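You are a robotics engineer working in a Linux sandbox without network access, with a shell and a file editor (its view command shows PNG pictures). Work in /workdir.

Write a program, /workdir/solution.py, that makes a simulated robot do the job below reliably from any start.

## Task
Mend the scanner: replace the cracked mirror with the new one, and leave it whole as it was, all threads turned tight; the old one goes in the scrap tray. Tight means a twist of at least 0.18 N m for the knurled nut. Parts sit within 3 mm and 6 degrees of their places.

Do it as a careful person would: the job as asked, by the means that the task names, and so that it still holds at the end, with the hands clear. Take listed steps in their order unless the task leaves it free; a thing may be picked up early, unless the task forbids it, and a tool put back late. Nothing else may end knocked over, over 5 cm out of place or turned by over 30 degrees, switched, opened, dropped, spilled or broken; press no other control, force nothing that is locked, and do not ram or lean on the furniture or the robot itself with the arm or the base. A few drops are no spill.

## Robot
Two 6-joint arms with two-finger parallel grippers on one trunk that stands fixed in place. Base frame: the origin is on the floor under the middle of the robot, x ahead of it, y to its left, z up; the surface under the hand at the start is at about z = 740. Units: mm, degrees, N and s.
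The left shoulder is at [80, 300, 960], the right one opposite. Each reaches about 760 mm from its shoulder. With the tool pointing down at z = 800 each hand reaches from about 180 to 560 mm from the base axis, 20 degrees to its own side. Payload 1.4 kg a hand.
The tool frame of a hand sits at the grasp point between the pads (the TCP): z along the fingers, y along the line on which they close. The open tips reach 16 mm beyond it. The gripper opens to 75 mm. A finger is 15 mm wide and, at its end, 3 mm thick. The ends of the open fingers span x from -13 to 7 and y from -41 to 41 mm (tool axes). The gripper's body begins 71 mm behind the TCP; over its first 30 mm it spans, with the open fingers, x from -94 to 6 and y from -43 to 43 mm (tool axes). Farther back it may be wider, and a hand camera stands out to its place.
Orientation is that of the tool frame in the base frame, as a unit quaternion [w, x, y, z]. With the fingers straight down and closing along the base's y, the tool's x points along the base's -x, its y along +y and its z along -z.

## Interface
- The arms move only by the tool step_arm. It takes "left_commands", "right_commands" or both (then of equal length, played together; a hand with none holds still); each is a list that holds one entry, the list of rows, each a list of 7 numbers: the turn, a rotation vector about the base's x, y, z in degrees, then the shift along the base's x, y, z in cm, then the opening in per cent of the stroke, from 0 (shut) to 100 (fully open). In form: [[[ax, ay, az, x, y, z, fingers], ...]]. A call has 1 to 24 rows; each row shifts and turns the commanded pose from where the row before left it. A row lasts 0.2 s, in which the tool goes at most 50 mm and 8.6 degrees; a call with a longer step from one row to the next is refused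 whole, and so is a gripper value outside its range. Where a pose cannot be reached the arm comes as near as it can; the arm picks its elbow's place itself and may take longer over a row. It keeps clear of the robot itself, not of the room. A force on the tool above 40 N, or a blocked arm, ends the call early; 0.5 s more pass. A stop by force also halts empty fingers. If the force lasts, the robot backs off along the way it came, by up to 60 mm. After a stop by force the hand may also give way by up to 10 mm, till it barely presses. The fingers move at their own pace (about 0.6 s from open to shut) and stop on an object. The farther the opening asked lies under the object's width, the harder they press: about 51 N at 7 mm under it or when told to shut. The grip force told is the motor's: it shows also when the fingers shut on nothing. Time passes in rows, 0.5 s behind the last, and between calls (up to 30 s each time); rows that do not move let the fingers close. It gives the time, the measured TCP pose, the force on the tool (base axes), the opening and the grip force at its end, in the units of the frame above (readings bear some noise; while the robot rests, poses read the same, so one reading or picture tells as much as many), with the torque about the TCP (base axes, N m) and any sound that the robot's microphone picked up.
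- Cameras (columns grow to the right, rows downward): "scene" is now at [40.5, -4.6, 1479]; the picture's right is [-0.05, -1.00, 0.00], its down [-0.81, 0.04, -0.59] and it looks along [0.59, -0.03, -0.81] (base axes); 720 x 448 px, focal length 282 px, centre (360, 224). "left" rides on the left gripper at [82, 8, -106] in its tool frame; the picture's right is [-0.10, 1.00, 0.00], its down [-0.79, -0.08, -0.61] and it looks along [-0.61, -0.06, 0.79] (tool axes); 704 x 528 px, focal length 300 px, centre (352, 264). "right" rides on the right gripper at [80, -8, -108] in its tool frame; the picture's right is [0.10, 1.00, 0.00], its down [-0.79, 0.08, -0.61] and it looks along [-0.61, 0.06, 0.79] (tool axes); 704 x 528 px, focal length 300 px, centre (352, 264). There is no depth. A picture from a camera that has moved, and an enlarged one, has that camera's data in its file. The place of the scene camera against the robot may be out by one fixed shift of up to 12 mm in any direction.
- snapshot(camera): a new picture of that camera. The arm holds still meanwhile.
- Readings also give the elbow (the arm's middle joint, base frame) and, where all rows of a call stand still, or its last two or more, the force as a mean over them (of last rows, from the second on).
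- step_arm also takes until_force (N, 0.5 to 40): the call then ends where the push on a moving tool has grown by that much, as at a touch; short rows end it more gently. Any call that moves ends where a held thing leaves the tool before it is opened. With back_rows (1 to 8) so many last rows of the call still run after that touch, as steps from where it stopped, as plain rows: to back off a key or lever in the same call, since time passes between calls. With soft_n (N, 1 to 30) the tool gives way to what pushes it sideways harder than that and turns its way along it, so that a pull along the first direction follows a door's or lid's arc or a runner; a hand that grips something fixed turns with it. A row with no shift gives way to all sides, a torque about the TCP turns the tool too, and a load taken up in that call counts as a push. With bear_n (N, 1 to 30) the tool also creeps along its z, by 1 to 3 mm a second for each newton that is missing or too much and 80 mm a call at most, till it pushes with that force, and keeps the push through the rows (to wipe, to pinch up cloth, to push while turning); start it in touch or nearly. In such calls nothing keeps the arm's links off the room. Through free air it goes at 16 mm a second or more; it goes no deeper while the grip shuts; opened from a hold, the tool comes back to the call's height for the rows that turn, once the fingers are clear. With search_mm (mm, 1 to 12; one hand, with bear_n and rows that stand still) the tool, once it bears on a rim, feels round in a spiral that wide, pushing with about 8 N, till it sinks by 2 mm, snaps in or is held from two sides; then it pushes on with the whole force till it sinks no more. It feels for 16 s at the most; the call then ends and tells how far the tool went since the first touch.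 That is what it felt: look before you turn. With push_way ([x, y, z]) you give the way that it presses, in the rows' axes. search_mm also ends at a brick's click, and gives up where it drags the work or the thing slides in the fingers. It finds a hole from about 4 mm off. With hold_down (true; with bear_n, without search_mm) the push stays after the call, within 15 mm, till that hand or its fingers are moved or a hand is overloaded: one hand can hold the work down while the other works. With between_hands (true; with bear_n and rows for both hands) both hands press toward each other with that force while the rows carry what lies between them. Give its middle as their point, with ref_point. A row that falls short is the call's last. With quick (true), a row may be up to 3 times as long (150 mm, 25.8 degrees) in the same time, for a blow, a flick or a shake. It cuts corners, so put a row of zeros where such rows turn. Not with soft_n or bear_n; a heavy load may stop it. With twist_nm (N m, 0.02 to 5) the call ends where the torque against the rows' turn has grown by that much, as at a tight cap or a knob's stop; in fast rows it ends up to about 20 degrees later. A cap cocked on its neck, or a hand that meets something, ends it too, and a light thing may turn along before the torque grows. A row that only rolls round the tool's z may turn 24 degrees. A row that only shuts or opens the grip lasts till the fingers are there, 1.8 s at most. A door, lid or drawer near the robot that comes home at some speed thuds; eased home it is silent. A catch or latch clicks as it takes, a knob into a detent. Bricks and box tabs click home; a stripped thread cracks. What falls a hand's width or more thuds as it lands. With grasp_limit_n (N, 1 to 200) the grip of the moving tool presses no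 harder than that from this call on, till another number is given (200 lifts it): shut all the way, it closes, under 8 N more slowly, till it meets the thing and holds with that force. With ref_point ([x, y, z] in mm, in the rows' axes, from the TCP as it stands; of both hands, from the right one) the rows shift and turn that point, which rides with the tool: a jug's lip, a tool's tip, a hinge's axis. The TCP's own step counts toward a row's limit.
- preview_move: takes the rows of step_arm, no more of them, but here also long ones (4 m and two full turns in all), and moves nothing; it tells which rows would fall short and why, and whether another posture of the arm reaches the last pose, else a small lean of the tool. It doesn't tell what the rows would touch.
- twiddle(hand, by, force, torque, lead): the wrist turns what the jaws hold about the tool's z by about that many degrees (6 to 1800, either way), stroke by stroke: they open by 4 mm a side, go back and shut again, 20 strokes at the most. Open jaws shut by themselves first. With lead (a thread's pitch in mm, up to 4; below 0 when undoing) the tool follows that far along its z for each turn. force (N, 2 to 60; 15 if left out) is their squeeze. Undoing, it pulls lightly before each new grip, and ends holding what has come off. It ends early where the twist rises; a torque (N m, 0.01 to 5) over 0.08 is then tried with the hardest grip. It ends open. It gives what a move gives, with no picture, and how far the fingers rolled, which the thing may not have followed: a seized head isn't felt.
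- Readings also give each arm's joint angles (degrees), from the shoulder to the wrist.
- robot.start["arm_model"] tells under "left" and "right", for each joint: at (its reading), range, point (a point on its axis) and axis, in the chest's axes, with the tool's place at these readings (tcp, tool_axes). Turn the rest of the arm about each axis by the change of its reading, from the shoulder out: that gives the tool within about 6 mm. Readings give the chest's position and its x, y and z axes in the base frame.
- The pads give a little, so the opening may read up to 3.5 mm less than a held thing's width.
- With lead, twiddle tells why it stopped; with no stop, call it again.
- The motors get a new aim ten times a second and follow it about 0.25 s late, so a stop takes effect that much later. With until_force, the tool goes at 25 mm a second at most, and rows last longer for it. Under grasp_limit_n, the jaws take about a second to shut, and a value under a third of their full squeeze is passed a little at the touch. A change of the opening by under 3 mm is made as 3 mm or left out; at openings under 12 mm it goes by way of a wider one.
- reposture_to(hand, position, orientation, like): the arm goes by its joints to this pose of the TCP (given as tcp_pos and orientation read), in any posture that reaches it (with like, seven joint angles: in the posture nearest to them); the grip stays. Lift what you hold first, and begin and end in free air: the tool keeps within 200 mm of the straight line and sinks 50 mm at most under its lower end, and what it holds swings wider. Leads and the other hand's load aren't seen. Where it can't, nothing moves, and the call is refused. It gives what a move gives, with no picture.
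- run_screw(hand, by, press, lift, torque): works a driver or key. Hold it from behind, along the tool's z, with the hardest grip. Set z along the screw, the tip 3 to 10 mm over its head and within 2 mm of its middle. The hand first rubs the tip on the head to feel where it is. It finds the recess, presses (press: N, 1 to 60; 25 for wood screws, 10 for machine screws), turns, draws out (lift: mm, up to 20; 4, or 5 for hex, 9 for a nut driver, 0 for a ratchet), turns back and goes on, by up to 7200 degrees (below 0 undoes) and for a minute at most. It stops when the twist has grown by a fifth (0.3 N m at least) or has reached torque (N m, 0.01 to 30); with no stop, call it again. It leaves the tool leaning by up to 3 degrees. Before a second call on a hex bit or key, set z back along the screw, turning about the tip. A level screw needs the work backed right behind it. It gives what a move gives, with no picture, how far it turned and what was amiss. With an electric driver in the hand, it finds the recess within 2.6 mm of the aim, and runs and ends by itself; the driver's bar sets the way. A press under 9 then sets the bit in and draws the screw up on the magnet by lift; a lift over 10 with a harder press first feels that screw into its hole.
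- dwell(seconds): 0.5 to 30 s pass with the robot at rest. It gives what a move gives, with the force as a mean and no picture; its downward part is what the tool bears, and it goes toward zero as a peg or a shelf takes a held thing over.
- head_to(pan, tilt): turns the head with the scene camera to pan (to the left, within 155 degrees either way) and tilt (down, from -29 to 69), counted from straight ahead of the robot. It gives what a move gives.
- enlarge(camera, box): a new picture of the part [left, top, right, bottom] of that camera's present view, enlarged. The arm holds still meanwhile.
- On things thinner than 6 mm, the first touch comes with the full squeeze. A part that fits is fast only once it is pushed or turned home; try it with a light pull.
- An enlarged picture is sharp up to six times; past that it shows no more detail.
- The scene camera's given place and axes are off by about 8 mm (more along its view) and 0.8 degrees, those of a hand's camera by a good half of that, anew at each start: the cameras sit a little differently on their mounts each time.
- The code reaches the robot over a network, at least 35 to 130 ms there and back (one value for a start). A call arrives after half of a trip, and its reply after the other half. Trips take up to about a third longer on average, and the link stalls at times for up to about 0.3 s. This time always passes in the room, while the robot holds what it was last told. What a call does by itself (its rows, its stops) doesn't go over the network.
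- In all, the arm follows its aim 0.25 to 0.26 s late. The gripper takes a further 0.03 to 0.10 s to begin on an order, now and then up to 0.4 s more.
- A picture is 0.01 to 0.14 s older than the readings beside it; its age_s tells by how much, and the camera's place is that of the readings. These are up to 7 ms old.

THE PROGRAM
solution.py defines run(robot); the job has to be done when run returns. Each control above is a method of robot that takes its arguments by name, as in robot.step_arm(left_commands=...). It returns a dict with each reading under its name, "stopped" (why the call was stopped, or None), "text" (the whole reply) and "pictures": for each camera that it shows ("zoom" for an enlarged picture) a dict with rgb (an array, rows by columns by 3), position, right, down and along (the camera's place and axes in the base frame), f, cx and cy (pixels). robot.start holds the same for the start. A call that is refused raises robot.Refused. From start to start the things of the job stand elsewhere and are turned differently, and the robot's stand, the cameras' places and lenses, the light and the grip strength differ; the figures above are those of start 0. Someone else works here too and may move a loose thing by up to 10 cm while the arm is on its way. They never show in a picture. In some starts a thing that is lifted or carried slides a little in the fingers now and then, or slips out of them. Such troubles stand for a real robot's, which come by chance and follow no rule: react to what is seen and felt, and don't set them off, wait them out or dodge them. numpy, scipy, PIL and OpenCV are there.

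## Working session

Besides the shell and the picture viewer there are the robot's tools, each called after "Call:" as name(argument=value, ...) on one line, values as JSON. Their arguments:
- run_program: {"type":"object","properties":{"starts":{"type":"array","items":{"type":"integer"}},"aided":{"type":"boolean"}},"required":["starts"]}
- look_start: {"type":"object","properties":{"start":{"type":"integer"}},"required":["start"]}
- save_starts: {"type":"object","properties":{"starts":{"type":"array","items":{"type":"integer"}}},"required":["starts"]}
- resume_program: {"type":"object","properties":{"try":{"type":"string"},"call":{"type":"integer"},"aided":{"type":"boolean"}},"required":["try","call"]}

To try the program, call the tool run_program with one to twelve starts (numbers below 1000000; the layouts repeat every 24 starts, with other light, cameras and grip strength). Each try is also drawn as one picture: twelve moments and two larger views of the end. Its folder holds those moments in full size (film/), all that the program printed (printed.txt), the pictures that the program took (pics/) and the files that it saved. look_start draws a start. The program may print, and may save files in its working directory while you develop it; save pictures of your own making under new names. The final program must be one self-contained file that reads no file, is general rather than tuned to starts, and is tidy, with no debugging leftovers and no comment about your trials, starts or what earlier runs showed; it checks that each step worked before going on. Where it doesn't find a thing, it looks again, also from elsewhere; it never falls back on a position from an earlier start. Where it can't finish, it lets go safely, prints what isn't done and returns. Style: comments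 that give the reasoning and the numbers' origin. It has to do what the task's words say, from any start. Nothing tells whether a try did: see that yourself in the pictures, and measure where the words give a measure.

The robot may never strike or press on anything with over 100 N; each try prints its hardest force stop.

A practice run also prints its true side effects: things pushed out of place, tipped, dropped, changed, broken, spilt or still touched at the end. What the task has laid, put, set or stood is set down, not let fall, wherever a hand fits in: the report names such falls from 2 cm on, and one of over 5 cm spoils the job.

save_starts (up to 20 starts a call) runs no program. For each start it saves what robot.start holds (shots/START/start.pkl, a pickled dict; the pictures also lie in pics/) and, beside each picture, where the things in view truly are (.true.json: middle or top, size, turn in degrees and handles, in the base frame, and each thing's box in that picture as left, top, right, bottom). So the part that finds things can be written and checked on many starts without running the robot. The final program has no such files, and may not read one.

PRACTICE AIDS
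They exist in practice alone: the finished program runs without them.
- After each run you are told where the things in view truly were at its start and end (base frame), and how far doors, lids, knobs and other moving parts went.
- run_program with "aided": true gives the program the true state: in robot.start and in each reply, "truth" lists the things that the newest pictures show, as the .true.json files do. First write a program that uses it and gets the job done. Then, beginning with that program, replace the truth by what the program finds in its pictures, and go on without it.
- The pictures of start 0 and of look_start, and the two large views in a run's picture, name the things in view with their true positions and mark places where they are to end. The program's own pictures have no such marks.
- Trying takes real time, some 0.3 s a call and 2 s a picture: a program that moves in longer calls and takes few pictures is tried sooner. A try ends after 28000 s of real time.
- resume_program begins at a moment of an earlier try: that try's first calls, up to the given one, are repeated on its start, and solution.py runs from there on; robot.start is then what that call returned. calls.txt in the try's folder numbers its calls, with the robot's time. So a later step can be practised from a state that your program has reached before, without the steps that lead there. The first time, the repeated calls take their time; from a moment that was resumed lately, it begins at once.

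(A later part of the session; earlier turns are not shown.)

```bash
cd /workdir && cat src/30_vision.py src/35_table.py
```

```text
# ---------------------------------------------------------------- fitting shapes to pictures

class Picture:
    def __init__(self, data):
        self.rgb = cv2.GaussianBlur(np.asarray(data["rgb"], np.float32), (0, 0), 0.9)
        self.f, self.centre = data["f"], np.array([data["cx"], data["cy"]]) - 0.5
        u, _, vt = np.linalg.svd(np.c_[data["right"], data["down"], data["along"]])
        self.told = pose(data["position"], u @ vt)   # the camera's pose as the robot tells it
        self.size = np.array(self.rgb.shape[1::-1])
        # The direction of the local edges, scaled against the picture's own grain and not by their
        # contrast: the faint window then counts as much as the black head, and clutter cancels out.
        dx, dy = (cv2.Sobel(self.rgb, cv2.CV_32F, *order) for order in ((1, 0), (0, 1)))
        tensor = np.dstack([(dx * dx - dy * dy).sum(2), (2 * dx * dy).sum(2), (dx * dx + dy * dy).sum(2)])
        tensor = cv2.GaussianBlur(tensor, (0, 0), 1.0)
        self.directions = tensor[..., :2] / (tensor[..., 2:] + np.percentile(tensor[..., 2], 30) * 1.5 + 1e-3)
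        self.directions = self.directions.astype(np.float32)

    def project(self, points):
        return self.f * points[..., :2] / np.maximum(points[..., 2:], 1) + self.centre

    def rays(self, pixels):
        return np.c_[(pixels - self.centre) / self.f, np.ones(len(pixels))]

    def inside(self, pixels, rim=4):
        return ((pixels > rim) & (pixels < self.size - 1 - rim)).all(-1)

    def colours(self, pixels, image=None):
        """Colours at a two-dimensional array of pixels."""
        pixels = pixels.astype(np.float32)
        return cv2.remap(self.rgb if image is None else image, pixels[..., 0], pixels[..., 1],
                         cv2.INTER_LINEAR, borderMode=cv2.BORDER_REPLICATE)

    def alignment(self, pixels, normals):
        """1 where an edge runs across the normal, 0 on plain or cluttered ground, -1 where along it."""
        doubled = np.c_[normals[:, 0] ** 2 - normals[:, 1] ** 2, 2 * normals[:, 0] * normals[:, 1]]
        return np.einsum("ijk,jk->ij", self.colours(pixels, self.directions), doubled.astype(np.float32))

    def edges(self, pixels, normals, contrast, reach):
        """How far along each normal the edge lies, and its strength. 'contrast' is the unit colour
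        difference expected from outside to inside, or NaN where any will do."""
        s = np.arange(-reach - 1.5, reach + 1.6, 0.5)
        line = pixels[:, None] + normals[:, None] * s[:, None]
        along = normals[:, None, ::-1] * [1.5, -1.5]
        profile = sum(self.colours(line + k * along) for k in (-1, 0, 1)) / 3
        step, s = profile[:, :-2] - profile[:, 2:], s[2:-2]
        signed = np.maximum(np.einsum("ijk,ik->ij", step, np.nan_to_num(contrast)), 0)
        score = np.where(np.isnan(contrast[:, :1]), norm(step, axis=2), signed)
        before, here, after = score[:, :-2], score[:, 1:-1], score[:, 2:]
        peak = (here >= before) & (here > after)
        at = np.arange(len(pixels)), np.argmax(np.sqrt(here) * peak * np.exp(-0.5 * (s / reach) ** 2), 1)
        a, b, c = before[at], here[at], after[at]
        return s[at[1]] + 0.25 * np.clip((a - c) / np.minimum(a - 2 * b + c, -1e-6), -1, 1), b * peak[at]


def first_hit(scene, rays):
    """Index of the first solid on each ray from the camera, or -1. scene: (solid, pose) pairs."""
    nearest, index = np.full(len(rays), np.inf), np.full(len(rays), -1)
    units = rays / norm(rays, axis=1, keepdims=True)
    for i, (solid, T) in enumerate(scene):
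        near = np.flatnonzero(norm(np.cross(units, apply(T, solid.middle)), axis=1) < solid.radius)
        normals = solid.planes[:, :3] @ T[:3, :3].T
        slope = rays[near] @ normals.T
        t = (normals @ T[:3, 3] - solid.planes[:, 3]) / np.where(slope == 0, 1e-9, slope)
        enter, leave = np.where(slope < 0, t, -np.inf).max(1), np.where(slope >= 0, t, np.inf).min(1)
        hit = (enter < leave) & (enter > 0) & (enter < nearest[near])
        nearest[near[hit]], index[near[hit]] = enter[hit], i
    return index


def outline(picture, solid, T, spacing=6):
    """Points on a solid's outline (camera frame) and their outward normals in the picture."""
    points = apply(T, solid.points)
    pixels = picture.project(points)
    a = cv2.convexHull(pixels.astype(np.float32), returnPoints=False)[:, 0]
    b = np.roll(a, -1)
    side = pixels[b] - pixels[a]
    length = np.maximum(norm(side, axis=1), 1e-9)
    run = np.r_[0, np.cumsum(length)]
    count = int(np.clip(run[-1] / spacing, 16, 400))
    s = (np.arange(count) + 0.5) * run[-1] / count
    k = np.searchsorted(run, s) - 1
    w = ((s - run[k]) / length[k])[:, None]
    return points[a[k]] * (1 - w) + points[b[k]] * w, side[k, ::-1] * [1, -1] / length[k, None]


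def visible_edges(picture, model, T, others):
    """The points of a model's outline that nothing hides: points, normals, expected contrast."""
    scene = [(solid, T) for solid in model] + list(others)
    traces = [(i, *outline(picture, solid, T)) for i, solid in enumerate(model) if solid.traced]
    own = np.concatenate([np.full(len(points), i) for i, points, _ in traces])
    points, normals = (np.vstack([trace[k] for trace in traces]) for k in (1, 2))
    pixels = picture.project(points)
    within = first_hit(scene, picture.rays(pixels - 1.5 * normals))
    beyond = first_hit(scene, picture.rays(pixels + 1.5 * normals))
    colours = np.array([solid.colour for solid, _ in scene] + [TEAL], float)
    trusted = np.array([solid.traced for solid, _ in scene] + [True])
    contrast = colours[own] - colours[beyond]
    size = norm(contrast, axis=1)
    keep = picture.inside(pixels) & (within == own) & (beyond != own) & trusted[beyond] & ~(size < 15)
    return points[keep], normals[keep], contrast[keep] / size[keep, None]


class Fit:
    """A pose in the camera's frame, with the count and share of outline points that bear it out
    and the information that they hold about a nudge of it."""

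    def __init__(self, T, count=0, share=0.0, information=np.zeros((6, 6))):
        self.T, self.count, self.share, self.information = T, count, share, information
        self.merit = share * count / (count + 10)   # a few points may agree by chance


def fit(picture, edges_at, T, spread, reaches=(7, 5, 4, 3, 3)):
    """Move pose T till the outline edges_at(T) lies on the picture's edges. 'spread' tells how far
    it may lie from where it begins, in its own axes."""
    expected = T
    prior = np.diag(1 / np.square(np.array(spread, float)))
    for reach in reaches:
        points, normals, contrast = edges_at(T)
        if len(points) < 8:
            return Fit(T)
        offset, strength = picture.edges(picture.project(points), normals, contrast, reach)
        slope = np.c_[normals, -(normals * points[:, :2]).sum(1) / points[:, 2]] * (picture.f / points[:, 2:])
        slope = slope @ T[:3, :3]
        J = np.c_[slope, np.radians(np.cross(apply(inv(T), points), slope))]
        pull, x = prior @ gap(np.eye(4), inv(expected) @ T), np.zeros(6)
        # Tukey weights, tightened step by step; neighbouring points err alike, hence the half.
        for limit in np.geomspace(reach * 1.2, max(reach * 0.45, 1.5), 6):
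            weight = 0.5 * np.clip(strength / 6, 0, 1) * np.clip(1 - ((offset - J @ x) / limit) ** 2, 0, 1) ** 2
            information = (J.T * weight) @ J
            x = np.linalg.solve(information + prior, (J.T * weight) @ offset - pull)
        T = T @ nudge(x)
    found = picture.project(points) + normals * offset[:, None]
    good = (abs(offset - J @ x) < 1.5) & (strength > 0) & (picture.alignment(found[None], normals)[0] > 0.4)
    return Fit(T, int(good.sum()), good.mean(), information)


def search(picture, edges_at, expected, spread, reach, turns=(0,), lifts=(0,), axis=2, allowed=None):
    """Find a thing that may have slid by 'reach' across one axis of its frame, and turned about or
    moved along that axis by any of 'turns' and 'lifts'. The likeliest allowed places are fitted."""
    along, plane = np.eye(3)[axis], np.delete(np.eye(3), axis, 0)
    step, half = 3 * expected[2, 3] / picture.f, min(reach, 25)   # three pixels; one outline serves 50 mm
    shifts = grid((half, step), (half, step)) @ plane @ expected[:3, :3].T
    candidates = []
    for tile, turn, lift in product(grid((reach + 24, 50), (reach + 24, 50)) @ plane, turns, lifts):
        T = expected @ pose(tile + lift * along, rot(turn * along))
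        points, normals, _ = edges_at(T)
        if len(points) >= 16:
            some = slice(None, None, 1 + len(points) // 100)
            scores = picture.alignment(picture.project(points[some] + shifts[:, None]), normals[some]).mean(1)
            for _ in range(2):
                best = shifts[scores.argmax()]
                candidates.append((scores.max() * len(points) / (len(points) + 15), pose(best) @ T))
                scores[norm(shifts - best, axis=1) < 2.5 * step] = -1
    candidates.sort(key=lambda candidate: -candidate[0])
    likeliest = [T for _, T in candidates if allowed is None or allowed(T)][:6 + reach // 5]
    fits = [fit(picture, edges_at, T, spread) for T in likeliest]
    return max(fits, key=lambda found: found.merit, default=Fit(expected))


def grid(*axes):
    """All combinations of values from -half to half in steps, for (half, step) pairs."""
    values = [np.arange(-(half // step), half // step + 1) * step for half, step in axes]
    return np.stack(np.meshgrid(*values, indexing="ij"), -1).reshape(-1, len(axes))


def finger_edges(picture, T, width):
    """The outline of both fingers, dark against anything, for a tool pose T in the camera's frame."""
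    points, tangents = [], []
    for side in (1, -1):
        corners = (FINGER + [0, width / 2, 0]) * [1, side, 1]
        for a, b, n in zip(corners, corners[1:], (24, 6, 3, 10, 14)):
            points.append(a + (b - a) * np.linspace(0.2, 0.8, n)[:, None])
            tangents.append(np.tile((b - a) * side / 100, (n, 1)))
    points, tangents = np.vstack(points), np.vstack(tangents)
    pixels = picture.project(apply(T, points))
    along = picture.project(apply(T, points + tangents)) - pixels
    normals = along[:, ::-1] * [1, -1] / norm(along, axis=1, keepdims=True)
    keep = picture.inside(pixels)
    return apply(T, points)[keep], normals[keep], np.full((keep.sum(), 3), -3 ** -0.5)


def body_edges(picture, model, T, others):
    """As visible_edges, without the foot of a side that is seen at under 22 degrees: such a side
    mirrors the table, and its outline vanishes."""
    points, normals, contrast = visible_edges(picture, model, T, others)
    local = apply(inv(T), points)
    to_camera = inv(T)[:3, 3] - local
    facing = to_camera[:, :2] * np.sign(local[:, :2]) * (abs(local[:, :2]) > (63.5, 38.5))
    keep = (local[:, 2] > -5) | (facing.max(1) > np.sin(np.radians(22)) * norm(to_camera, axis=1))
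    return points[keep], normals[keep], contrast[keep]



# ---------------------------------------------------------------- the table seen from above

class TableMap:
    """A picture laid flat on the table, in cells of 3 mm. A thing covers its own foot in it and the
    part of the table that it hides."""
    CELL, CORNER, SHAPE = 3.0, np.array([120.0, -900.0]), (280, 600)

    def __init__(self, picture, camera):
        self.eye = camera[:3, 3]
        points = apply(inv(camera), self.place(np.indices(self.SHAPE).transpose(1, 2, 0)))
        pixels = picture.project(points)
        self.seen = picture.inside(pixels, 1) & (points[..., 2] > 30)
        red, green, blue = np.log(picture.colours(pixels) + 4).transpose(2, 0, 1)
        # Log ratios don't change with brightness, and a colour cast only shifts them, so they are
        # counted from the table's own. Its mottling and shadows spread them by 0.15 and 0.03.
        teal = self.seen & (red - green < -0.18) & (abs(blue - green) < 0.25)
        warm, cool, light = (v - (np.median(v[teal]) if teal.any() else 0) for v in (red - green, blue - green, green))
        self.bare = self.seen & (abs(warm) < 0.22) & (abs(cool) < 0.1) & (abs(light) < 0.9)
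        self.hues = {"yellow": cool < -0.7, "red": warm > 1.1, "blue": (warm < -0.33) & (cool > 0.03)}

    def place(self, cells):
        xy = self.CORNER + self.CELL * np.asarray(cells)
        return np.concatenate([xy, np.full(xy.shape[:-1] + (1,), TABLE)], -1)

    def cell(self, points):
        return np.round((points[..., :2] - self.CORNER) / self.CELL).astype(int)

    def patches(self, hue, height):
        """Where things of that hue and mean height may stand, the largest first. A patch with no
        bare table round it is a drawing on the leaflet or belongs to the next table."""
        count, labels, stats, middles = cv2.connectedComponentsWithStats(np.uint8(self.hues[hue] & self.seen))
        found = []
        for i in 1 + np.argsort(-stats[1:, cv2.CC_STAT_AREA])[:12]:
            round_it = (cv2.dilate(np.uint8(labels == i), np.ones((13, 13))) > 0) & (labels != i)
            if stats[i, cv2.CC_STAT_AREA] >= 6 and self.bare[round_it].mean() > 0.15:
                p = self.place(middles[i, ::-1])
                found.append(p[:2] + (self.eye - p)[:2] * height / (self.eye[2] - TABLE))
        return found[:3]

    def shadow(self, points, rim=0):
        """The cells that a convex thing (world points) covers, grown by 'rim'."""
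        rays = points - self.eye
        cells = self.cell(self.eye + rays * (TABLE - self.eye[2]) / np.minimum(rays[:, 2:], -1))
        mask = cv2.fillConvexPoly(np.zeros(self.SHAPE, np.uint8), cv2.convexHull(np.int32(cells[:, ::-1])), 1)
        return cv2.dilate(mask, np.ones((1 + 2 * int(rim / self.CELL),) * 2)) > 0

    def room(self):
        """Each cell's distance from anything that isn't bare table."""
        return cv2.distanceTransform(np.uint8(self.bare), cv2.DIST_L2, 5) * self.CELL

    def strangers(self, known):
        """Blocks round whatever else stands on the table, such as the leaflet. Each is as high as
        the far end of its shadow allows. 'known' marks the cells of the job's own things."""
        table = self.shadow(self.place(np.argwhere(self.room() > 20)))
        things = cv2.morphologyEx(np.uint8(table & self.seen & ~self.bare & ~known), cv2.MORPH_OPEN, np.ones((5, 5)))
        blocks = []
        for contour in cv2.findContours(things, cv2.RETR_EXTERNAL, cv2.CHAIN_APPROX_SIMPLE)[0]:
            corners = self.place(cv2.approxPolyDP(cv2.convexHull(contour), 1.5, True)[:, 0, ::-1])
            away = norm((corners - self.eye)[:, :2], axis=1)
            top = min(TABLE + (self.eye[2] - TABLE) * (1 - away.min() / away.max()), 940)
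            for a, b in zip(corners, np.roll(corners, 1, 0)):
                blocks.append([*(a + b)[:2] / 2, top, np.arctan2(*(b - a)[1::-1]), norm(b - a) / 2, 0, 3])
        return np.reshape(blocks, (-1, 7))
```

```bash
cd /workdir && cat src/40_arm.py src/50_planning.py
```

```text
# ---------------------------------------------------------------- the arms

# Link sizes, from robot.start["arm_model"]: shoulder offset, upper arm, forearm, wrist link.
SHOULDER, UPPER, FORE, LINK = 20.0, 264.0, 252.2, 74.0
ELBOW_ZERO = 13.75                     # the elbow's reading when the arm is straight
WRIST = np.array([-44.0, 0.0, -166.3])  # where the last two axes meet, in the tool frame


def posture(base, T):
    """Joint angles (swing, shoulder, elbow, pitch, side, roll) for a tool pose, and the joints'
    points and axes. Beyond reach the elbow comes out straight."""
    wrist = apply(T, WRIST)
    swing = np.arctan2(wrist[1] - base[1], wrist[0] - base[0])
    up, out = np.array([0, 0, 1.0]), np.array([np.cos(swing), np.sin(swing), 0])
    across, z = np.array([-out[1], out[0], 0]), T[:3, 2]

    def way(angle):
        return out * np.sin(angle) + up * np.cos(angle)

    pitch = np.arctan2(z @ out, z[2]) % (2 * np.pi)
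    shoulder, knuckle = base + SHOULDER * out, wrist - LINK * way(pitch)
    span = knuckle - shoulder
    bend = np.arccos(np.clip((span @ span - UPPER ** 2 - FORE ** 2) / (2 * UPPER * FORE), -1, 1))
    rise = np.arctan2(span @ out, span[2]) - np.arctan2(FORE * np.sin(bend), UPPER + FORE * np.cos(bend))
    roll = np.arctan2(-way(pitch + np.pi / 2) @ T[:3, 1], way(pitch + np.pi / 2) @ T[:3, 0])
    angles = np.degrees([swing, rise, bend, pitch - rise - bend, np.arcsin(z @ across), roll])
    angles += [0, 0, ELBOW_ZERO, -ELBOW_ZERO, 0, 0]
    points = np.array([base, shoulder, shoulder + UPPER * way(rise), knuckle, wrist, wrist])
    return angles, points, np.array([up, across, across, across, way(pitch - np.pi / 2), z])


def joint_room(angles):
    """Degrees to the nearest joint limit (arm_model's ranges). The elbow stays 14 degrees short
    of straight, where the arm could no longer correct along its length."""
    _, rise, elbow, pitch, side, roll = angles
    return min(118 - rise, 88 + rise, elbow - ELBOW_ZERO - 14, 165 - elbow, 88 - abs(pitch),
               80 - abs(side), 118 - abs(roll))


class Survey:
    """A Kalman filter for where the hands truly are. Its state is the scanner's x, y and yaw and,
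    for each arm: six joint offsets, a shift of its base and of its tool, the sag of three joints
    with reach, and a slack (backlash) that fades as the hand travels."""
    ARM_SPREAD = np.r_[0.5, 1.0, 1.2, 3.5, 2.5, 1.5, [12.0] * 3, 0.5, 0.3, 1.0, 0.4, 0.4, 0.3]
    SLACK = np.r_[[0.6] * 3, [0.15] * 3]

    def __init__(self):
        spread = np.r_[self.ARM_SPREAD, self.SLACK]
        self.x = np.zeros(3 + 2 * len(spread))
        self.P = np.diag(np.r_[30, 30, 10, spread, spread] ** 2)
        self.block = {"left": np.arange(3, 24), "right": np.arange(24, 45)}
        self.seen_from = {}

    def body(self, x=None):
        x = self.x if x is None else x
        return upright(x[0], x[1], DECK, x[2])

    def loosen_body(self, mm, degrees):
        self.P[:3, :3] += np.diag([mm, mm, degrees]) ** 2

    def kept_slack(self, side, reading):
        step = gap(self.seen_from.get(side, reading), reading)
        return np.exp(-norm(step[:3]) / 120 - norm(step[3:]) / 60)

    def true_pose(self, arm, reading, x=None):
        e = (self.x if x is None else x)[self.block[arm.side]]
        _, points, axes = posture(arm.base, reading)
        offsets = e[:6].copy()
        offsets[1:4] += e[12:15] * norm((points[4] - points[1:4])[:, :2], axis=1) / (400, 250, 70)
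        turns = Rotation.from_rotvec(np.radians(axes * offsets[:, None])).as_matrix()
        T = pose(e[6:9])
        for point, R in zip(points, turns):
            T = T @ pose(point - R @ point, R)
        return moved(T @ reading @ pose(e[9:12]), e[15:] * self.kept_slack(arm.side, reading))

    def update(self, arm, reading, found):
        """Take in a fit of the body in that arm's camera."""
        slack, kept = self.block[arm.side][15:], self.kept_slack(arm.side, reading)
        self.x[slack] *= kept
        self.P[slack] *= kept
        self.P[:, slack] *= kept
        self.P[slack, slack] += self.SLACK ** 2 * max(1 - kept ** 2, 0.3)
        self.seen_from[arm.side] = reading

        def miss(x):
            seen = inv(self.true_pose(arm, reading, x) @ arm.mount) @ self.body(x)
            return gap(np.eye(4), inv(found.T) @ seen)

        noise = np.linalg.inv(found.information + 1e-4 * np.eye(6)) * 2 + np.diag([0.1] * 3 + [0.08] * 3) ** 2
        x, H = self.x.copy(), np.zeros((6, len(self.x)))
        for _ in range(2):
            here = miss(x)
            for i in np.r_[0:3, self.block[arm.side]]:
                H[:, i] = (miss(x + 0.01 * np.eye(len(x))[i]) - here) / 0.01
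            innovation = -here - H @ (self.x - x)
            S = H @ self.P @ H.T + noise
            # Far beyond chance: the scanner has been moved, or the joints' offsets were too sure.
            if innovation @ np.linalg.solve(S, innovation) > 25:
                self.loosen_body(norm(innovation[:3]) + 1, norm(innovation[3:]) + 0.5)
                joints = self.block[arm.side][:6]
                self.P[joints, joints] += (self.ARM_SPREAD[:6] / 5) ** 2
                S = H @ self.P @ H.T + noise
            gain = self.P @ H.T @ np.linalg.inv(S)
            x = self.x + gain @ innovation
        self.x, self.P = x, self.P - gain @ S @ gain.T


class Arm:
    """One arm, moved by true poses of its tool."""

    def __init__(self, robot, side, survey):
        self.robot, self.side, self.survey = robot, side, survey
        self.sign = 1 if side == "left" else -1
        shoulder = robot.start["arm_model"][side]["point"]
        self.base = np.array(robot.start["chest position"]) + [shoulder[0][0], shoulder[0][1], shoulder[1][2]]
        # The camera's nominal place in the tool frame (task description) and its turn as first told.
        self.take(robot.start)
        told = Picture(robot.start["pictures"][side]).told
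        self.nominal = pose((80, 8 * self.sign, -108), (inv(self.reading) @ told)[:3, :3])
        self.mount, self.calibrated, self.views = self.nominal, False, 0
        self.opening = self.width
        self.aim = self.reading   # the commanded pose, which the robot doesn't tell; None when lost track of
        self.margin = 0.0         # degrees of the joints' ranges that are given up after falling short
        self.at_rest = True

    def take(self, reply):
        w, x, y, z = reply[self.side + "_orientation"]
        self.reading = pose(reply[self.side + "_tcp_pos"], Rotation.from_quat([x, y, z, w]).as_matrix())
        self.width = reply[self.side + "_gripper_width"]
        self.force = np.array(reply.get(self.side + "_mean force", reply[self.side + "_wrist_force"]))
        self.torque = np.array(reply[self.side + "_ft_torque"])
        self.reply = reply
        return reply

    @property
    def tool(self):
        return self.survey.true_pose(self, self.reading)

    def reading_for(self, T, rounds=3):
        reading = T
        for _ in range(rounds):
            reading = reading @ inv(self.survey.true_pose(self, reading)) @ T
        return reading

    def play(self, steps, openings=None, **options):
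        """Send steps (shift, turn) of the commanded pose, 24 a call; stop with the first call that stops."""
        openings = [self.opening] * len(steps) if openings is None else openings
        rows = [[*map(float, step[3:]), *map(float, step[:3] / 10), float(np.clip(mm / 0.75, 0, 100))]
                for step, mm in zip(steps, openings)]
        self.opening, self.at_rest = openings[-1], False
        options = {name: value for name, value in options.items() if value is not None}
        for i in range(0, len(rows), 24):
            reply = self.take(self.robot.step_arm(**{self.side + "_commands": [rows[i:i + 24]]}, **options))
            stopped = reply["stopped"] or "out of reach" in reply["text"]
            lost = stopped or self.aim is None or "bear_n" in options
            self.aim = None if lost else reduce(moved, steps[i:i + 24], self.aim)
            if stopped:
                return False
        return True

    def lagging(self):
        """The pose from which to count the next steps. Counting from the reading makes up for what
        friction leaves; but only so far, lest the command runs away from a hand that is held up."""
        lead = np.zeros(6) if self.aim is None else gap(self.reading, self.aim)
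        excess = [v * max(0, 1 - most / max(norm(v), 1e-9)) for v, most in ((lead[:3], 9), (lead[3:], 3))]
        return moved(self.reading, np.concatenate(excess))

    def steps_along(self, poses, mm=30, degrees=7):
        """Steps from the present reading through true poses, none longer than mm or degrees."""
        steps, here, last = [], self.tool, self.lagging()
        for goal in poses:
            way = gap(here, goal)
            n = int(np.ceil(max(norm(way[:3]) / mm, norm(way[3:]) / degrees, 1e-6)))
            for k in range(1, n + 1):
                reading = self.reading_for(moved(here, way * k / n))
                steps.append(gap(last, reading))
                last = reading
            here = goal
        if len(steps) > 2:   # ease in and out, or the soft arm swings
            steps = [steps[0] / 3, steps[0] * 2 / 3, *steps[1:-1], steps[-1] * 2 / 3, steps[-1] / 3]
        return steps

    def move(self, *poses, mm=30, degrees=7, **options):
        done = self.play(self.steps_along(poses, mm, degrees), **options)
        if done and self.aim is None:   # in free air the tool rests within 3.5 mm of its command
            self.aim = self.reading
        return done

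    def settle(self, T, within, tries=3):
        """Friction leaves the tool a millimetre or two off its command: correct that by the readings."""
        for _ in range(tries):
            miss = gap(self.tool, T)
            if norm(miss[:2]) < within and abs(miss[2]) < 1.5 * within and norm(miss[3:]) < within:
                return
            self.play([step * 0.4 for step in self.steps_along([T], 15, 5) for _ in range(2)] + [np.zeros(6)])
        if norm(gap(self.tool, T)[:3]) > 4:
            self.margin = min(self.margin + 2, 6)
            raise Trouble(f"the {self.side} hand falls short of its place")

    def rest(self):
        """A stretched arm swings on by some millimetres after a move, which its motors don't show."""
        if not self.at_rest:
            self.take(self.robot.dwell(seconds=0.5))
        self.at_rest = True

    def grip(self, mm):
        self.play([np.zeros(6)] * 3, [mm] * 3)

    def sink(self, mm, push):
        """Go down by about this much, or a few millimetres more, but only till the load bears with
        that push. Free of it, the tool creeps 1.5 mm a call for each newton. Tells if it got that far."""
        floor = self.tool[2, 3] - mm
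        while True:
            z = self.tool[2, 3]
            rows = int(np.clip((z - floor) / 2, 0, 7))
            self.play([np.r_[0, 0, -1.2, 0, 0, 0]] * rows + [np.zeros(6)] * 6, bear_n=push, push_way=[0, 0, -1])
            if z - self.tool[2, 3] < 0.6 * push + 1.2 * rows or self.tool[2, 3] < floor - 6:
                return self.tool[2, 3] < floor + 2

    def feel_in(self):
        """Feel round on a rim till the load drops into its hole."""
        self.play([np.zeros(6)] * 2, bear_n=6, push_way=[0, 0, -1], search_mm=3)

    @property
    def camera(self):
        return self.tool @ self.mount

    def picture(self, points=None):
        """A hand picture, enlarged round these points (tool frame) if given. Its camera's pose is
        also the freshest and finest reading of the tool."""
        self.rest()
        if points is None:
            picture = Picture(self.robot.snapshot(camera=self.side)["pictures"][self.side])
        else:
            picture = enlarged(self.robot, self.side, apply(inv(self.mount), points))
        self.reading = picture.told @ inv(self.nominal)
        return picture

    def calibrate(self):
        """Find how the camera truly sits on its mount, from the outline of the open fingers."""
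        picture = self.picture(box((8, -30), (-50, 50), (22, -30)))
        found = search(picture, lambda T: finger_edges(picture, T, self.width), inv(self.nominal),
                       [4] * 3 + [0.3] * 3, 12, lifts=range(-12, 13, 2))
        if found.share > 0.7:
            self.mount, self.calibrated = inv(found.T), True
        return self.calibrated


def enlarged(robot, camera, points, rim=12):
    """A picture of the part of a camera's view that holds these points (camera frame)."""
    lens = robot.start["pictures"][camera]
    size = np.array(lens["rgb"].shape[1::-1])
    pixels = lens["f"] * points[:, :2] / np.maximum(points[:, 2:], 20) + [lens["cx"], lens["cy"]]
    low, high = np.clip(pixels.min(0) - rim, 0, size), np.clip(pixels.max(0) + rim, 0, size)
    least = lens["f"] * 130 / max(points[:, 2].mean(), 20) / size[0]   # finer than that, the knurl would show
    half = size / 2 * np.clip(max(*(high - low) / size, least), 0.25, 1)
    middle = np.clip((low + high) / 2, half, size - half)
    corners = [int(round(v)) for v in np.r_[middle - half, middle + half]]
    return Picture(robot.enlarge(camera=camera, box=corners)["pictures"]["zoom"])



# ---------------------------------------------------------------- planning grips and paths

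def block(top, r=0.0, x=0.0, y=0.0, hx=0.0, hy=0.0):
    """An obstacle seen from above: a rectangle of half sizes hx, hy, grown by r, that reaches up to
    'top'. The hand always comes from above, so what lies under an overhang doesn't matter."""
    return [x, y, top, 0.0, hx, hy, r]


def blocks_at(blocks, T):
    blocks = np.array(blocks, float)
    blocks[:, :3] = apply(upright(*T[:3, 3], yaw_of(T)), blocks[:, :3])
    blocks[:, 3] += np.radians(yaw_of(T))
    return blocks


def distances(points, blocks):
    """Level and upward distance of each point from each block."""
    x, y, top, yaw, hx, hy, r = blocks.T
    dx, dy, c, s = points[:, :1] - x, points[:, 1:2] - y, np.cos(yaw), np.sin(yaw)
    level = np.hypot(np.maximum(abs(dx * c + dy * s) - hx, 0), np.maximum(abs(dy * c - dx * s) - hy, 0)) - r
    return np.maximum(level, 0), np.maximum(points[:, 2:] - top, 0)


def finger_points():
    """Points round a finger's cross-sections, closer together than a stud is thick."""
    points = []
    for z in np.r_[15.5:-48:-4, -52:-72:-9]:
        back = np.interp(-z, [-15.5, -7.1, 32.4, 71], [4, -11.6, -47, -84])
        thick = np.interp(-z, [-15.5, 12.7, 31, 71], [3, 7.6, 15, 26])
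        xs, ys = np.linspace(back, 6, 2 + int((6 - back) / 5)), np.linspace(0, thick, 2 + int(thick / 5))
        points += [box(xs, (0, thick), (z,)), box((back, 6), ys, (z,))]
    return np.unique(np.vstack(points), axis=0)


FINGER_POINTS = finger_points()
# The gripper's body, the motor behind it, and the camera with its bracket.
HAND_POINTS = np.vstack([box(np.linspace(-94, 6, 9), np.linspace(-58, 58, 9), (-71,)),
                         box((-94, -44, 6), (-58, 0, 58), (-86, -101)),
                         turned([(40, z) for z in (-125, -150, -175, -200)], -44, n=10),
                         box((66, 86, 106), (-26, 0, 26), (-96, -120, -144)),
                         box((25, 45), (-14, 14), (-112, -140))])


def hand_room(T, width, blocks):
    """How freely the hand stands, where 1 is enough: 3 mm beside and 1.5 mm under the fingers, and
    10 mm round the rest of it, which a tilt of the hand moves farther."""
    half = FINGER_POINTS + [0, width / 2, 0]
    level, up = distances(apply(T, np.vstack([half, half * [1, -1, 1]])), blocks)
    return min(np.hypot(level / 3, up / 1.5).min(), np.hypot(*distances(apply(T, HAND_POINTS), blocks)).min() / 10)


def bearing(arm, p):
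    return np.degrees(np.arctan2(p[1] - arm.base[1], p[0] - arm.base[0]))


def arm_room(arm, T):
    """As hand_room, for the joints: 1 is 4 degrees from the nearest limit. A joint meets its hard
    stop by its true angle, so its offset counts too, with half as much again for its play."""
    angles = posture(arm.base, arm.reading_for(T, 1))[0]
    offsets = arm.survey.x[arm.survey.block[arm.side][:6]]
    return (min(joint_room(angles), joint_room(angles + 1.5 * offsets)) - arm.margin) / 4


PINCH = np.array([-1.5, 0.0, 8.0])   # the middle of the pads' wedge-shaped ends, in the tool frame
LEANS = range(10, 46, 5)             # a leant hand reaches farther; past 45 its camera meets the table
YAWS = range(0, 360, 10)
PLAY = 12.0                          # how much wider than a part the fingers open to pass it
SAFE = 886.0                         # over the scanner's top (870), wherever it may have been moved to


def pinching(p, yaw, lean):
    """The tool pose that has the pads' ends at p."""
    return tool_pose(p, yaw, lean) @ pose(-PINCH)


def over(T, hang):
    """T raised till what hangs that far below it is at the safe height."""
    return raised(T, max(0, SAFE + hang - T[2, 3]))


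def grip_merits(arms, part, T, blocks):
    """How well each arm holds a part at T, by lean and by the hand's yaw against the part's: over
    0 where there is room enough, and best with a slight lean and an unrolled wrist."""
    p = apply(T, (0, 0, part.pinch))
    merits = np.full((len(arms), len(LEANS), len(YAWS)), -9.0)
    for (i, arm), (j, lean), (k, yaw) in product(*map(enumerate, (arms, LEANS, YAWS))):
        roll = abs(wrap(yaw_of(T) + yaw - bearing(arm, p)))
        if roll < 115 and norm(p[:2] - arm.base[:2]) < 700:
            G = pinching(p, yaw_of(T) + yaw, lean)
            room = min(arm_room(arm, G), arm_room(arm, over(G, part.pinch + 8)))
            if room > 0:
                room = min(room, hand_room(G, part.width + PLAY, blocks), 1.6)
            merits[i, j, k] = room - 1 + (room >= 1) * (0.5 - abs(lean - 15) / 120 - roll / 600)
    return merits


def common_grip(here, there, turns):
    """The best grip that serves at both ends, for a goal that may be turned by any of 'turns'.
    The lean is the same at both, so the part stays upright. Gives merit, arm, lean, yaw, turn."""
    both = np.array([np.minimum(here, np.roll(there, -turn // 10, 2)) for turn in turns])
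    n, i, j, k = np.unravel_index(both.argmax(), both.shape)
    return both.max(), i, LEANS[j], YAWS[k], turns[n]


def widest_sweep(arm, p, width, blocks):
    """The lean and the ends of the longest stroke with which a hand can turn a nut pinched at p."""
    best = (0, 0, 0, 0)
    for lean in LEANS:
        first = None
        for yaw in bearing(arm, p) + np.arange(-100, 101, 10):
            G = pinching(p, yaw, lean)
            if min(arm_room(arm, G), arm_room(arm, over(G, 20))) < 1 or hand_room(G, width, blocks) < 1:
                first = None
                continue
            first = yaw if first is None else first
            best = max(best, ((yaw - first) * (1 - abs(lean - 15) / 100), lean, first, yaw))
    return best[1:]


def crossing(arm, start, goal, height, extra_lean):
    """Poses from over 'start' to over 'goal', swung round the arm's base no lower than 'height'.
    The hand's yaw is counted from the arm's bearing, so the wrist never rolls through its stop."""
    ends = []
    for T in (start, goal):
        turn = bearing(arm, T[:3, 3])
        ends.append([turn, norm(T[:2, 3] - arm.base[:2]), max(T[2, 3], height), wrap(yaw_of(T) - turn), lean_of(T)])
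    first, last = np.array(ends)
    n = 1 + int(max(norm(goal[:2, 3] - start[:2, 3]) / 30, abs(last - first)[3:].max() / 7.5))
    poses = [raised(start, first[2] - start[2, 3])]
    for s in np.arange(1, n) / n:
        turn, reach, z, yaw, lean = first + (last - first) * s
        x, y = arm.base[:2] + reach * np.array([np.cos(np.radians(turn)), np.sin(np.radians(turn))])
        poses.append(tool_pose((x, y, z), turn + yaw, lean + extra_lean * np.sin(np.pi * s)))
    return poses + [raised(goal, last[2] - goal[2, 3])]


def route(arm, goal, blocks, hang):
    """The lowest free crossing to over 'goal' that keeps the fingers or their load at a safe height."""
    for height, extra_lean in product(np.arange(SAFE + hang, 1010, 15), (0, 12, 24)):
        poses = crossing(arm, arm.tool, goal, height, extra_lean)
        if all(arm_room(arm, T) > 0 and hand_room(T, arm.opening, blocks) > 1 for T in poses[1:-1]):
            return poses
    raise Trouble(f"the {arm.side} hand finds no free way")
```

```bash
cd /workdir && cat src/60_bench.py
```

```text
# ---------------------------------------------------------------- the things, and keeping track of them

class Part:
    """A loose thing. T is its pose in the frame of what it is on: "table" (the world), "scanner"
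    or an arm. It is held 'pinch' above its foot, where it is 'width' across; on its way into its
    seat it meets the first guide 'guide' above it. 'turns' are the yaws at which it looks alike."""

    def __init__(self, name, model, blocks, turns=YAWS, width=0.0, pinch=0.0, seat=(0, 0, 0), guide=0.0):
        self.name, self.model, self.blocks, self.turns = name, model, blocks, turns
        self.width, self.pinch, self.seat, self.guide = width, pinch, pose(seat), guide
        self.on, self.T = "scanner", self.seat
        self.astray = False   # it has fallen, or wasn't found where it belongs
        self.points = np.vstack([solid.points for solid in model])
        self.height, self.radius = self.points[:, 2].max(), norm(self.points[:, :2], axis=1).max()

    def surroundings(self, rim):
        r = self.radius + rim
        return box((-r, r), (-r, r), (-3, self.height + 3))

    def yaws_to_search(self):
        """Yaws that turn its outline by a few millimetres each, up to where it looks alike again."""
        return {1: range(0, 360, 30), 2: range(0, 180, 10)}.get(len(self.turns), (0,))


BODY_BLOCKS = ([block(0, hx=67.5, hy=42.5), block(4.7, 32.6), block(18, 4)]
               + [block(top, r, x) for top, r in ((52, 5), (74, 3)) for x in (-POST, POST)])
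FOUND = 0.62   # share of an outline that a picture must bear out; true fits have over 0.7, false ones under 0.5


class Bench:
    """What is known of the table, and the ways of looking at it."""

    def __init__(self, robot):
        self.robot, self.survey = robot, Survey()
        self.arms = [Arm(robot, side, self.survey) for side in ("right", "left")]
        self.busy = self.arms[0]   # the arm that is over the table; the other waits aside
        self.nuts = [Part("nut", NUT, [block(15, 13.4)], YAWS, 26.6, 12, (x, 0, 60), 14) for x in (POST, -POST)]
        self.head = Part("laser head", HEAD, [block(8, 29.7), block(8, 21, hx=26), block(8, 11.7, hx=POST),
                                              block(32, 16)], (0, 180), 32, 20, (0, 0, 52), 22)
        self.window = Part("window", WINDOW, [block(52, 28)], YAWS, 56, 36, guide=18)
        self.shield = Part("light shield", SHIELD, [block(18, 23.5)], YAWS, 47, 16, guide=48)
        self.old, self.new = (Part(name, MIRROR, [block(3, 19.5), block(48, 15)], (0,), 30, 16, guide=18)
                              for name in ("cracked mirror", "new mirror"))
        walls = [block(30, 1.5, x, hy=54) for x in (-64, 64)] + [block(30, 1.5, y=y, hx=64) for y in (-54, 54)]
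        self.tray = Part("scrap tray", TRAY, walls, (0, 180))
        self.parts = []    # those that have been found
        self.strangers, self.map = np.zeros((0, 7)), None

    def place(self, part):
        if part.on == "table":
            return part.T
        return (self.survey.body() if part.on == "scanner" else part.on.tool) @ part.T

    def load(self, arm):
        return next((part for part in self.parts if part.on is arm), None)

    def holds(self, arm, part):
        """The pads give, so the opening reads a millimetre or two under the width of what they hold."""
        return abs(arm.width - part.width + 1) < 3

    def blocks(self, without=None, floor=TABLE):
        standing = [part for part in self.parts if part is not without and part.on not in self.arms]
        return np.vstack([block(floor, 5000), self.strangers, blocks_at(BODY_BLOCKS, self.survey.body())]
                         + [blocks_at(part.blocks, self.place(part)) for part in standing])

    def scenery(self, arm, parts, body=True):
        """The solids that may hide a thing from that arm's camera, with their poses in its frame."""
        things = [(TRAY_WALLS if part is self.tray else part.model, self.place(part)) for part in parts]
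        things += [(hand_solids(arm.width, 1.5), arm.tool)] + [(BODY, self.survey.body())] * body
        to_camera = inv(arm.camera)
        return [(solid, to_camera @ T) for model, T in things for solid in model]

    # ---- moving about

    def hang(self, arm):
        """How far the fingers or their load reach below the tool."""
        part = self.load(arm)
        return 18.0 if part is None else max(18.0, arm.tool[2, 3] - apply(self.place(part), part.points)[:, 2].min())

    def go(self, arm, *poses, **options):
        if not arm.move(*poses, **options):
            raise Trouble(f"the {arm.side} hand was stopped: {arm.reply['stopped'] or 'out of reach'}")

    def travel(self, arm, goal):
        """Straight up, and across to over 'goal'."""
        poses = route(arm, goal, self.blocks(), self.hang(arm))
        if poses[0][2, 3] - arm.tool[2, 3] > 5:
            self.go(arm, poses[0], mm=20)
        self.go(arm, *poses[1:], over(goal, self.hang(arm)), mm=35, degrees=8)

    def stand_aside(self, arm):
        """Beside the trunk, where the arm hides nothing from the head and meets no other arm."""
        way = 65 * arm.sign
        self.travel(arm, tool_pose([*apply(upright(*arm.base, way), (260, 0, 0))[:2], 990], way, 0))

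    def viewpoints(self, arm, p, turns=(0, 45, -45, 85, -85)):
        """Travel to poses that point the fingers at p from different sides, yielding at each."""
        blocks = self.blocks()
        for turn in turns:
            for back, lean in product(range(130, 340, 30), (15, 25, 35, 45)):
                T = tool_pose(p, bearing(arm, p) + turn, lean) @ pose((0, 0, -back))
                if T[2, 3] > SAFE + self.hang(arm) and arm_room(arm, T) > 1 and hand_room(T, 75, blocks) > 3:
                    self.travel(arm, T)
                    yield
                    break

    def employ(self, arm):
        """Hand the table over to that arm. On its first turn it finds its camera's mount and then
        the errors of its joints, by looking at the scanner from three sides."""
        if self.busy is not arm:
            self.stand_aside(self.busy)
        self.busy = arm
        if arm.views < 3:
            arm.opening = 75
            for _ in self.viewpoints(arm, apply(self.survey.body(), (0, 0, 14)), (0, 45, 85, 20, -45, -85, -20)):
                if (arm.calibrated or arm.calibrate()) and self.sight_body(arm, arm.views == 0):
                    arm.views += 1
        if arm.views < 3:
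            raise Trouble(f"the {arm.side} hand doesn't see the scanner")

    # ---- looking

    def overview(self):
        """Find the scanner, the tray and the new mirror by their colours in the head's picture."""
        for arm in self.arms:
            self.stand_aside(arm)
        self.parts = self.nuts + [self.head, self.window, self.shield, self.old]
        for pan in (-10, -35, 15):
            self.robot.head_to(pan=pan, tilt=53)
            told = Picture(self.robot.snapshot(camera="scene")["pictures"]["scene"]).told
            picture = enlarged(self.robot, "scene", apply(inv(told), box((250, 760), (-680, 420), (TABLE,))))
            seen = self.spot_body(TableMap(picture, told), told)
            if seen is not None:
                break
        else:
            raise Trouble("the scanner is nowhere to be seen")
        self.survey.x[:3] = [*seen[:2, 3], yaw_of(seen)]
        self.chart(TableMap(picture, told), [(self.stack(), seen)])
        self.employ(max(self.arms, key=self.fitness))
        # The hand has now measured the scanner too, which puts the head's picture right.
        self.map = TableMap(picture, self.survey.body() @ inv(seen) @ told)
        self.chart(self.map, [(self.stack(), self.survey.body())])
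        for part, hue, height in ((self.tray, "red", 10), (self.new, "blue", 15)):
            self.discover(part, hue, height)

    def stack(self):
        """Points of the whole scanner, in its own frame."""
        return np.vstack([solid.points for solid in BODY] + [apply(part.seat, part.points) for part in self.nuts + [self.head]])

    def chart(self, table, things):
        known = [table.shadow(apply(T, points), 15) for points, T in things]
        for hue, part, height in (("red", self.tray, 10), ("blue", self.new, 15)):
            known += [table.shadow(part.surroundings(0) + [*xy, TABLE], 15) for xy in table.patches(hue, height)[:1]]
        self.strangers = table.strangers(np.any(known, 0))

    def spot_body(self, table, told):
        for xy in table.patches("yellow", 45):
            guess = inv(told) @ upright(*xy, DECK)
            picture = enlarged(self.robot, "scene", apply(guess, box((-100, 100), (-100, 100), (-50, 90))))
            found = search(picture, self.body_outline(picture, []), guess, [10] * 3 + [1, 1, 10], 49,
                           range(0, 180, 10), (-15, 0, 15))
            if found.share > 0.5:
                return levelled(told @ found.T)
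        return None

    def discover(self, part, hue, height):
        """Go and see the patches of a part's hue: those in the head's picture, then any that the
        hand's camera shows from round the scanner."""
        def confirmed(table):
            for xy in table.patches(hue, height):
                part.on, part.T = "table", upright(*xy, TABLE)
                if self.find(self.busy, part, True):
                    self.parts.append(part)
                    return True
            return False

        if confirmed(self.map):
            return
        for offset in ((120, 0), (60, -180), (60, 200), (-80, 0)):
            for _ in self.viewpoints(self.busy, self.survey.body()[:3, 3] + [*offset, 0], (60, -60)):
                if confirmed(TableMap(self.busy.picture(), self.busy.camera)):
                    return
        raise Trouble(f"the {part.name} is nowhere to be seen")

    def fitness(self, arm):
        """The shorter of the strokes with which that arm can turn the two nuts."""
        return min(high - low for _, low, high in (self.sweep(arm, nut) for nut in self.nuts))

    def sweep(self, arm, nut):
        p = apply(self.survey.body() @ nut.seat, (0, 0, nut.pinch))
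        return widest_sweep(arm, p, nut.width + PLAY, self.blocks(nut))

    def body_outline(self, picture, others):
        """From over the far nut the body is nearly out of view. The laser head then stands in for it,
        though it has a millimetre of play on the studs."""
        def edges_at(T):
            def seated(but=None):
                return [(solid, T @ part.T) for part in self.parts if part.on == "scanner" and part is not but
                        for solid in part.model]

            edges = body_edges(picture, BODY, T, others + seated())
            if len(edges[0]) < 60 and self.head.on == "scanner":
                more = visible_edges(picture, HEAD, T @ self.head.T, others + seated(self.head) + [(s, T) for s in BODY])
                edges = [np.vstack(pair) for pair in zip(edges, more)]
            return edges

        return edges_at

    def fit_body(self, arm, lost=False):
        """The scanner's Fit in that arm's camera, or None. If it isn't where it was, search the whole view."""
        def attempt(T, zoom, *ranges):
            picture = arm.picture(apply(arm.mount @ T, box((-77, 77), (-52, 52), (-46, 20))) if zoom else None)
            others = self.scenery(arm, [part for part in self.parts if part.on is arm], False)
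            return search(picture, self.body_outline(picture, others), T, *ranges)

        arm.rest()
        expected, near = inv(arm.camera) @ self.survey.body(), ([5] * 3 + [2] * 3, 8)
        found = Fit(expected) if lost else attempt(expected, True, *near)
        if found.share < FOUND + 0.08 or found.count < 35:
            rough = attempt(expected, False, [20] * 3 + [5] * 3, 110, range(-40, 41, 10), (-15, 0, 15))
            found = attempt(rough.T, True, *near)
            # One corner, a screw's spacing off, can bear out 0.8 of 50 points. It takes more to move the scanner.
            if min(rough.merit, found.merit) < 0.72:
                return None
        return found

    def sight_body(self, arm, lost=False):
        """Measure the scanner, and with it the arm, from where the hand is."""
        found = self.fit_body(arm, lost)
        if found is not None:
            self.survey.update(arm, arm.reading, found)
        return found is not None

    def sight(self, arm, part, lost=False):
        """Measure a part that stands on the table, from where the hand is. Whoever moves it, moves
        it by 100 mm at most."""
        rest = [other for other in self.parts if other is not part]

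        def vacant(T):
            p = (arm.camera @ T)[:2, 3]
            return all(norm(p - other.T[:2, 3]) > 22 for other in rest
                       if other.on == "table" and self.tray not in (part, other))

        def attempt(reach, turns):
            picture = arm.picture(apply(inv(arm.tool) @ part.T, part.surroundings(reach)))
            others = self.scenery(arm, rest)
            found = search(picture, lambda T: visible_edges(picture, part.model, T, others), inv(arm.camera) @ part.T,
                           [4, 4, 2, 0.3, 0.3, 10], reach, turns, allowed=vacant)
            if found.share < FOUND or found.count < 25:
                return False
            part.T = levelled(arm.camera @ found.T)
            return True

        if not lost and attempt(10, (0,)):
            return True
        return attempt(120, part.yaws_to_search()) and attempt(10, part.yaws_to_search())

    def find(self, arm, part, lost=False):
        """Look at a part on the table, or at the scanner for a part on it, from one side after another."""
        for _ in self.viewpoints(arm, apply(self.place(part), (0, 0, part.height / 2))):
            if self.sight(arm, part, lost) if part.on == "table" else self.sight_body(arm):
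                return True
        return False

    def find_seated(self, arm, part, here=False, **ranges):
        """Look at a part in or on its seat from one side after another, beginning 'here' or at the
        first viewpoint. Yields its pose in the scanner's frame each time that it is seen."""
        for _ in chain([None] * here, self.viewpoints(arm, apply(self.place(part), (0, 0, part.height / 2)))):
            if self.sight_body(arm):
                T = self.sight_seated(arm, part, [0.8, 0.8, 2, 1.5, 1.5, 8], **ranges)
                if T is not None:
                    yield T

    def sight_seated(self, arm, part, spread, reach=0, turns=(0,), lifts=(0,)):
        """The pose of a part on the scanner in the scanner's frame, or None. To be called right
        after sight_body, so that the errors of the arm cancel."""
        picture = arm.picture(apply(inv(arm.tool) @ self.place(part), part.surroundings(8)))
        others = self.scenery(arm, [other for other in self.parts if other is not part])
        found = search(picture, lambda T: visible_edges(picture, part.model, T, others),
                       inv(arm.camera) @ self.place(part), spread, reach, turns, lifts)
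        return inv(self.survey.body()) @ arm.camera @ found.T if found.share > FOUND and found.count > 20 else None

    def sight_held(self, arm, part):
        """Measure how a part sits between the pads. It can slide along them and tip about the line
        on which they close, but hardly otherwise."""
        if not self.holds(arm, part):
            raise Trouble(f"the {part.name} isn't in the fingers")
        up = part.T[:3, 2] * [1, 0, 1] / norm(part.T[:3, 2] * [1, 0, 1])
        pads = pose(PINCH, np.c_[np.cross([0, 1, 0], up), [0, 1, 0], up])
        inner = inv(pads) @ part.T
        picture = arm.picture(apply(part.T, part.surroundings(10)))
        others = self.scenery(arm, [], False)

        def attempt(*ranges):
            return search(picture, lambda T: visible_edges(picture, part.model, T @ inner, others),
                          inv(arm.mount) @ pads, [2, 0.7, 2, 0.7, 1.5, 3], *ranges, axis=1)

        found, slid = attempt(2), attempt(12, range(-18, 19, 3))
        if slid.merit > found.merit + 0.05:
            found = slid
        if found.share < FOUND - 0.1:
            raise Trouble(f"the {part.name} isn't seen in the fingers")
        part.T = arm.mount @ found.T @ inner
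```

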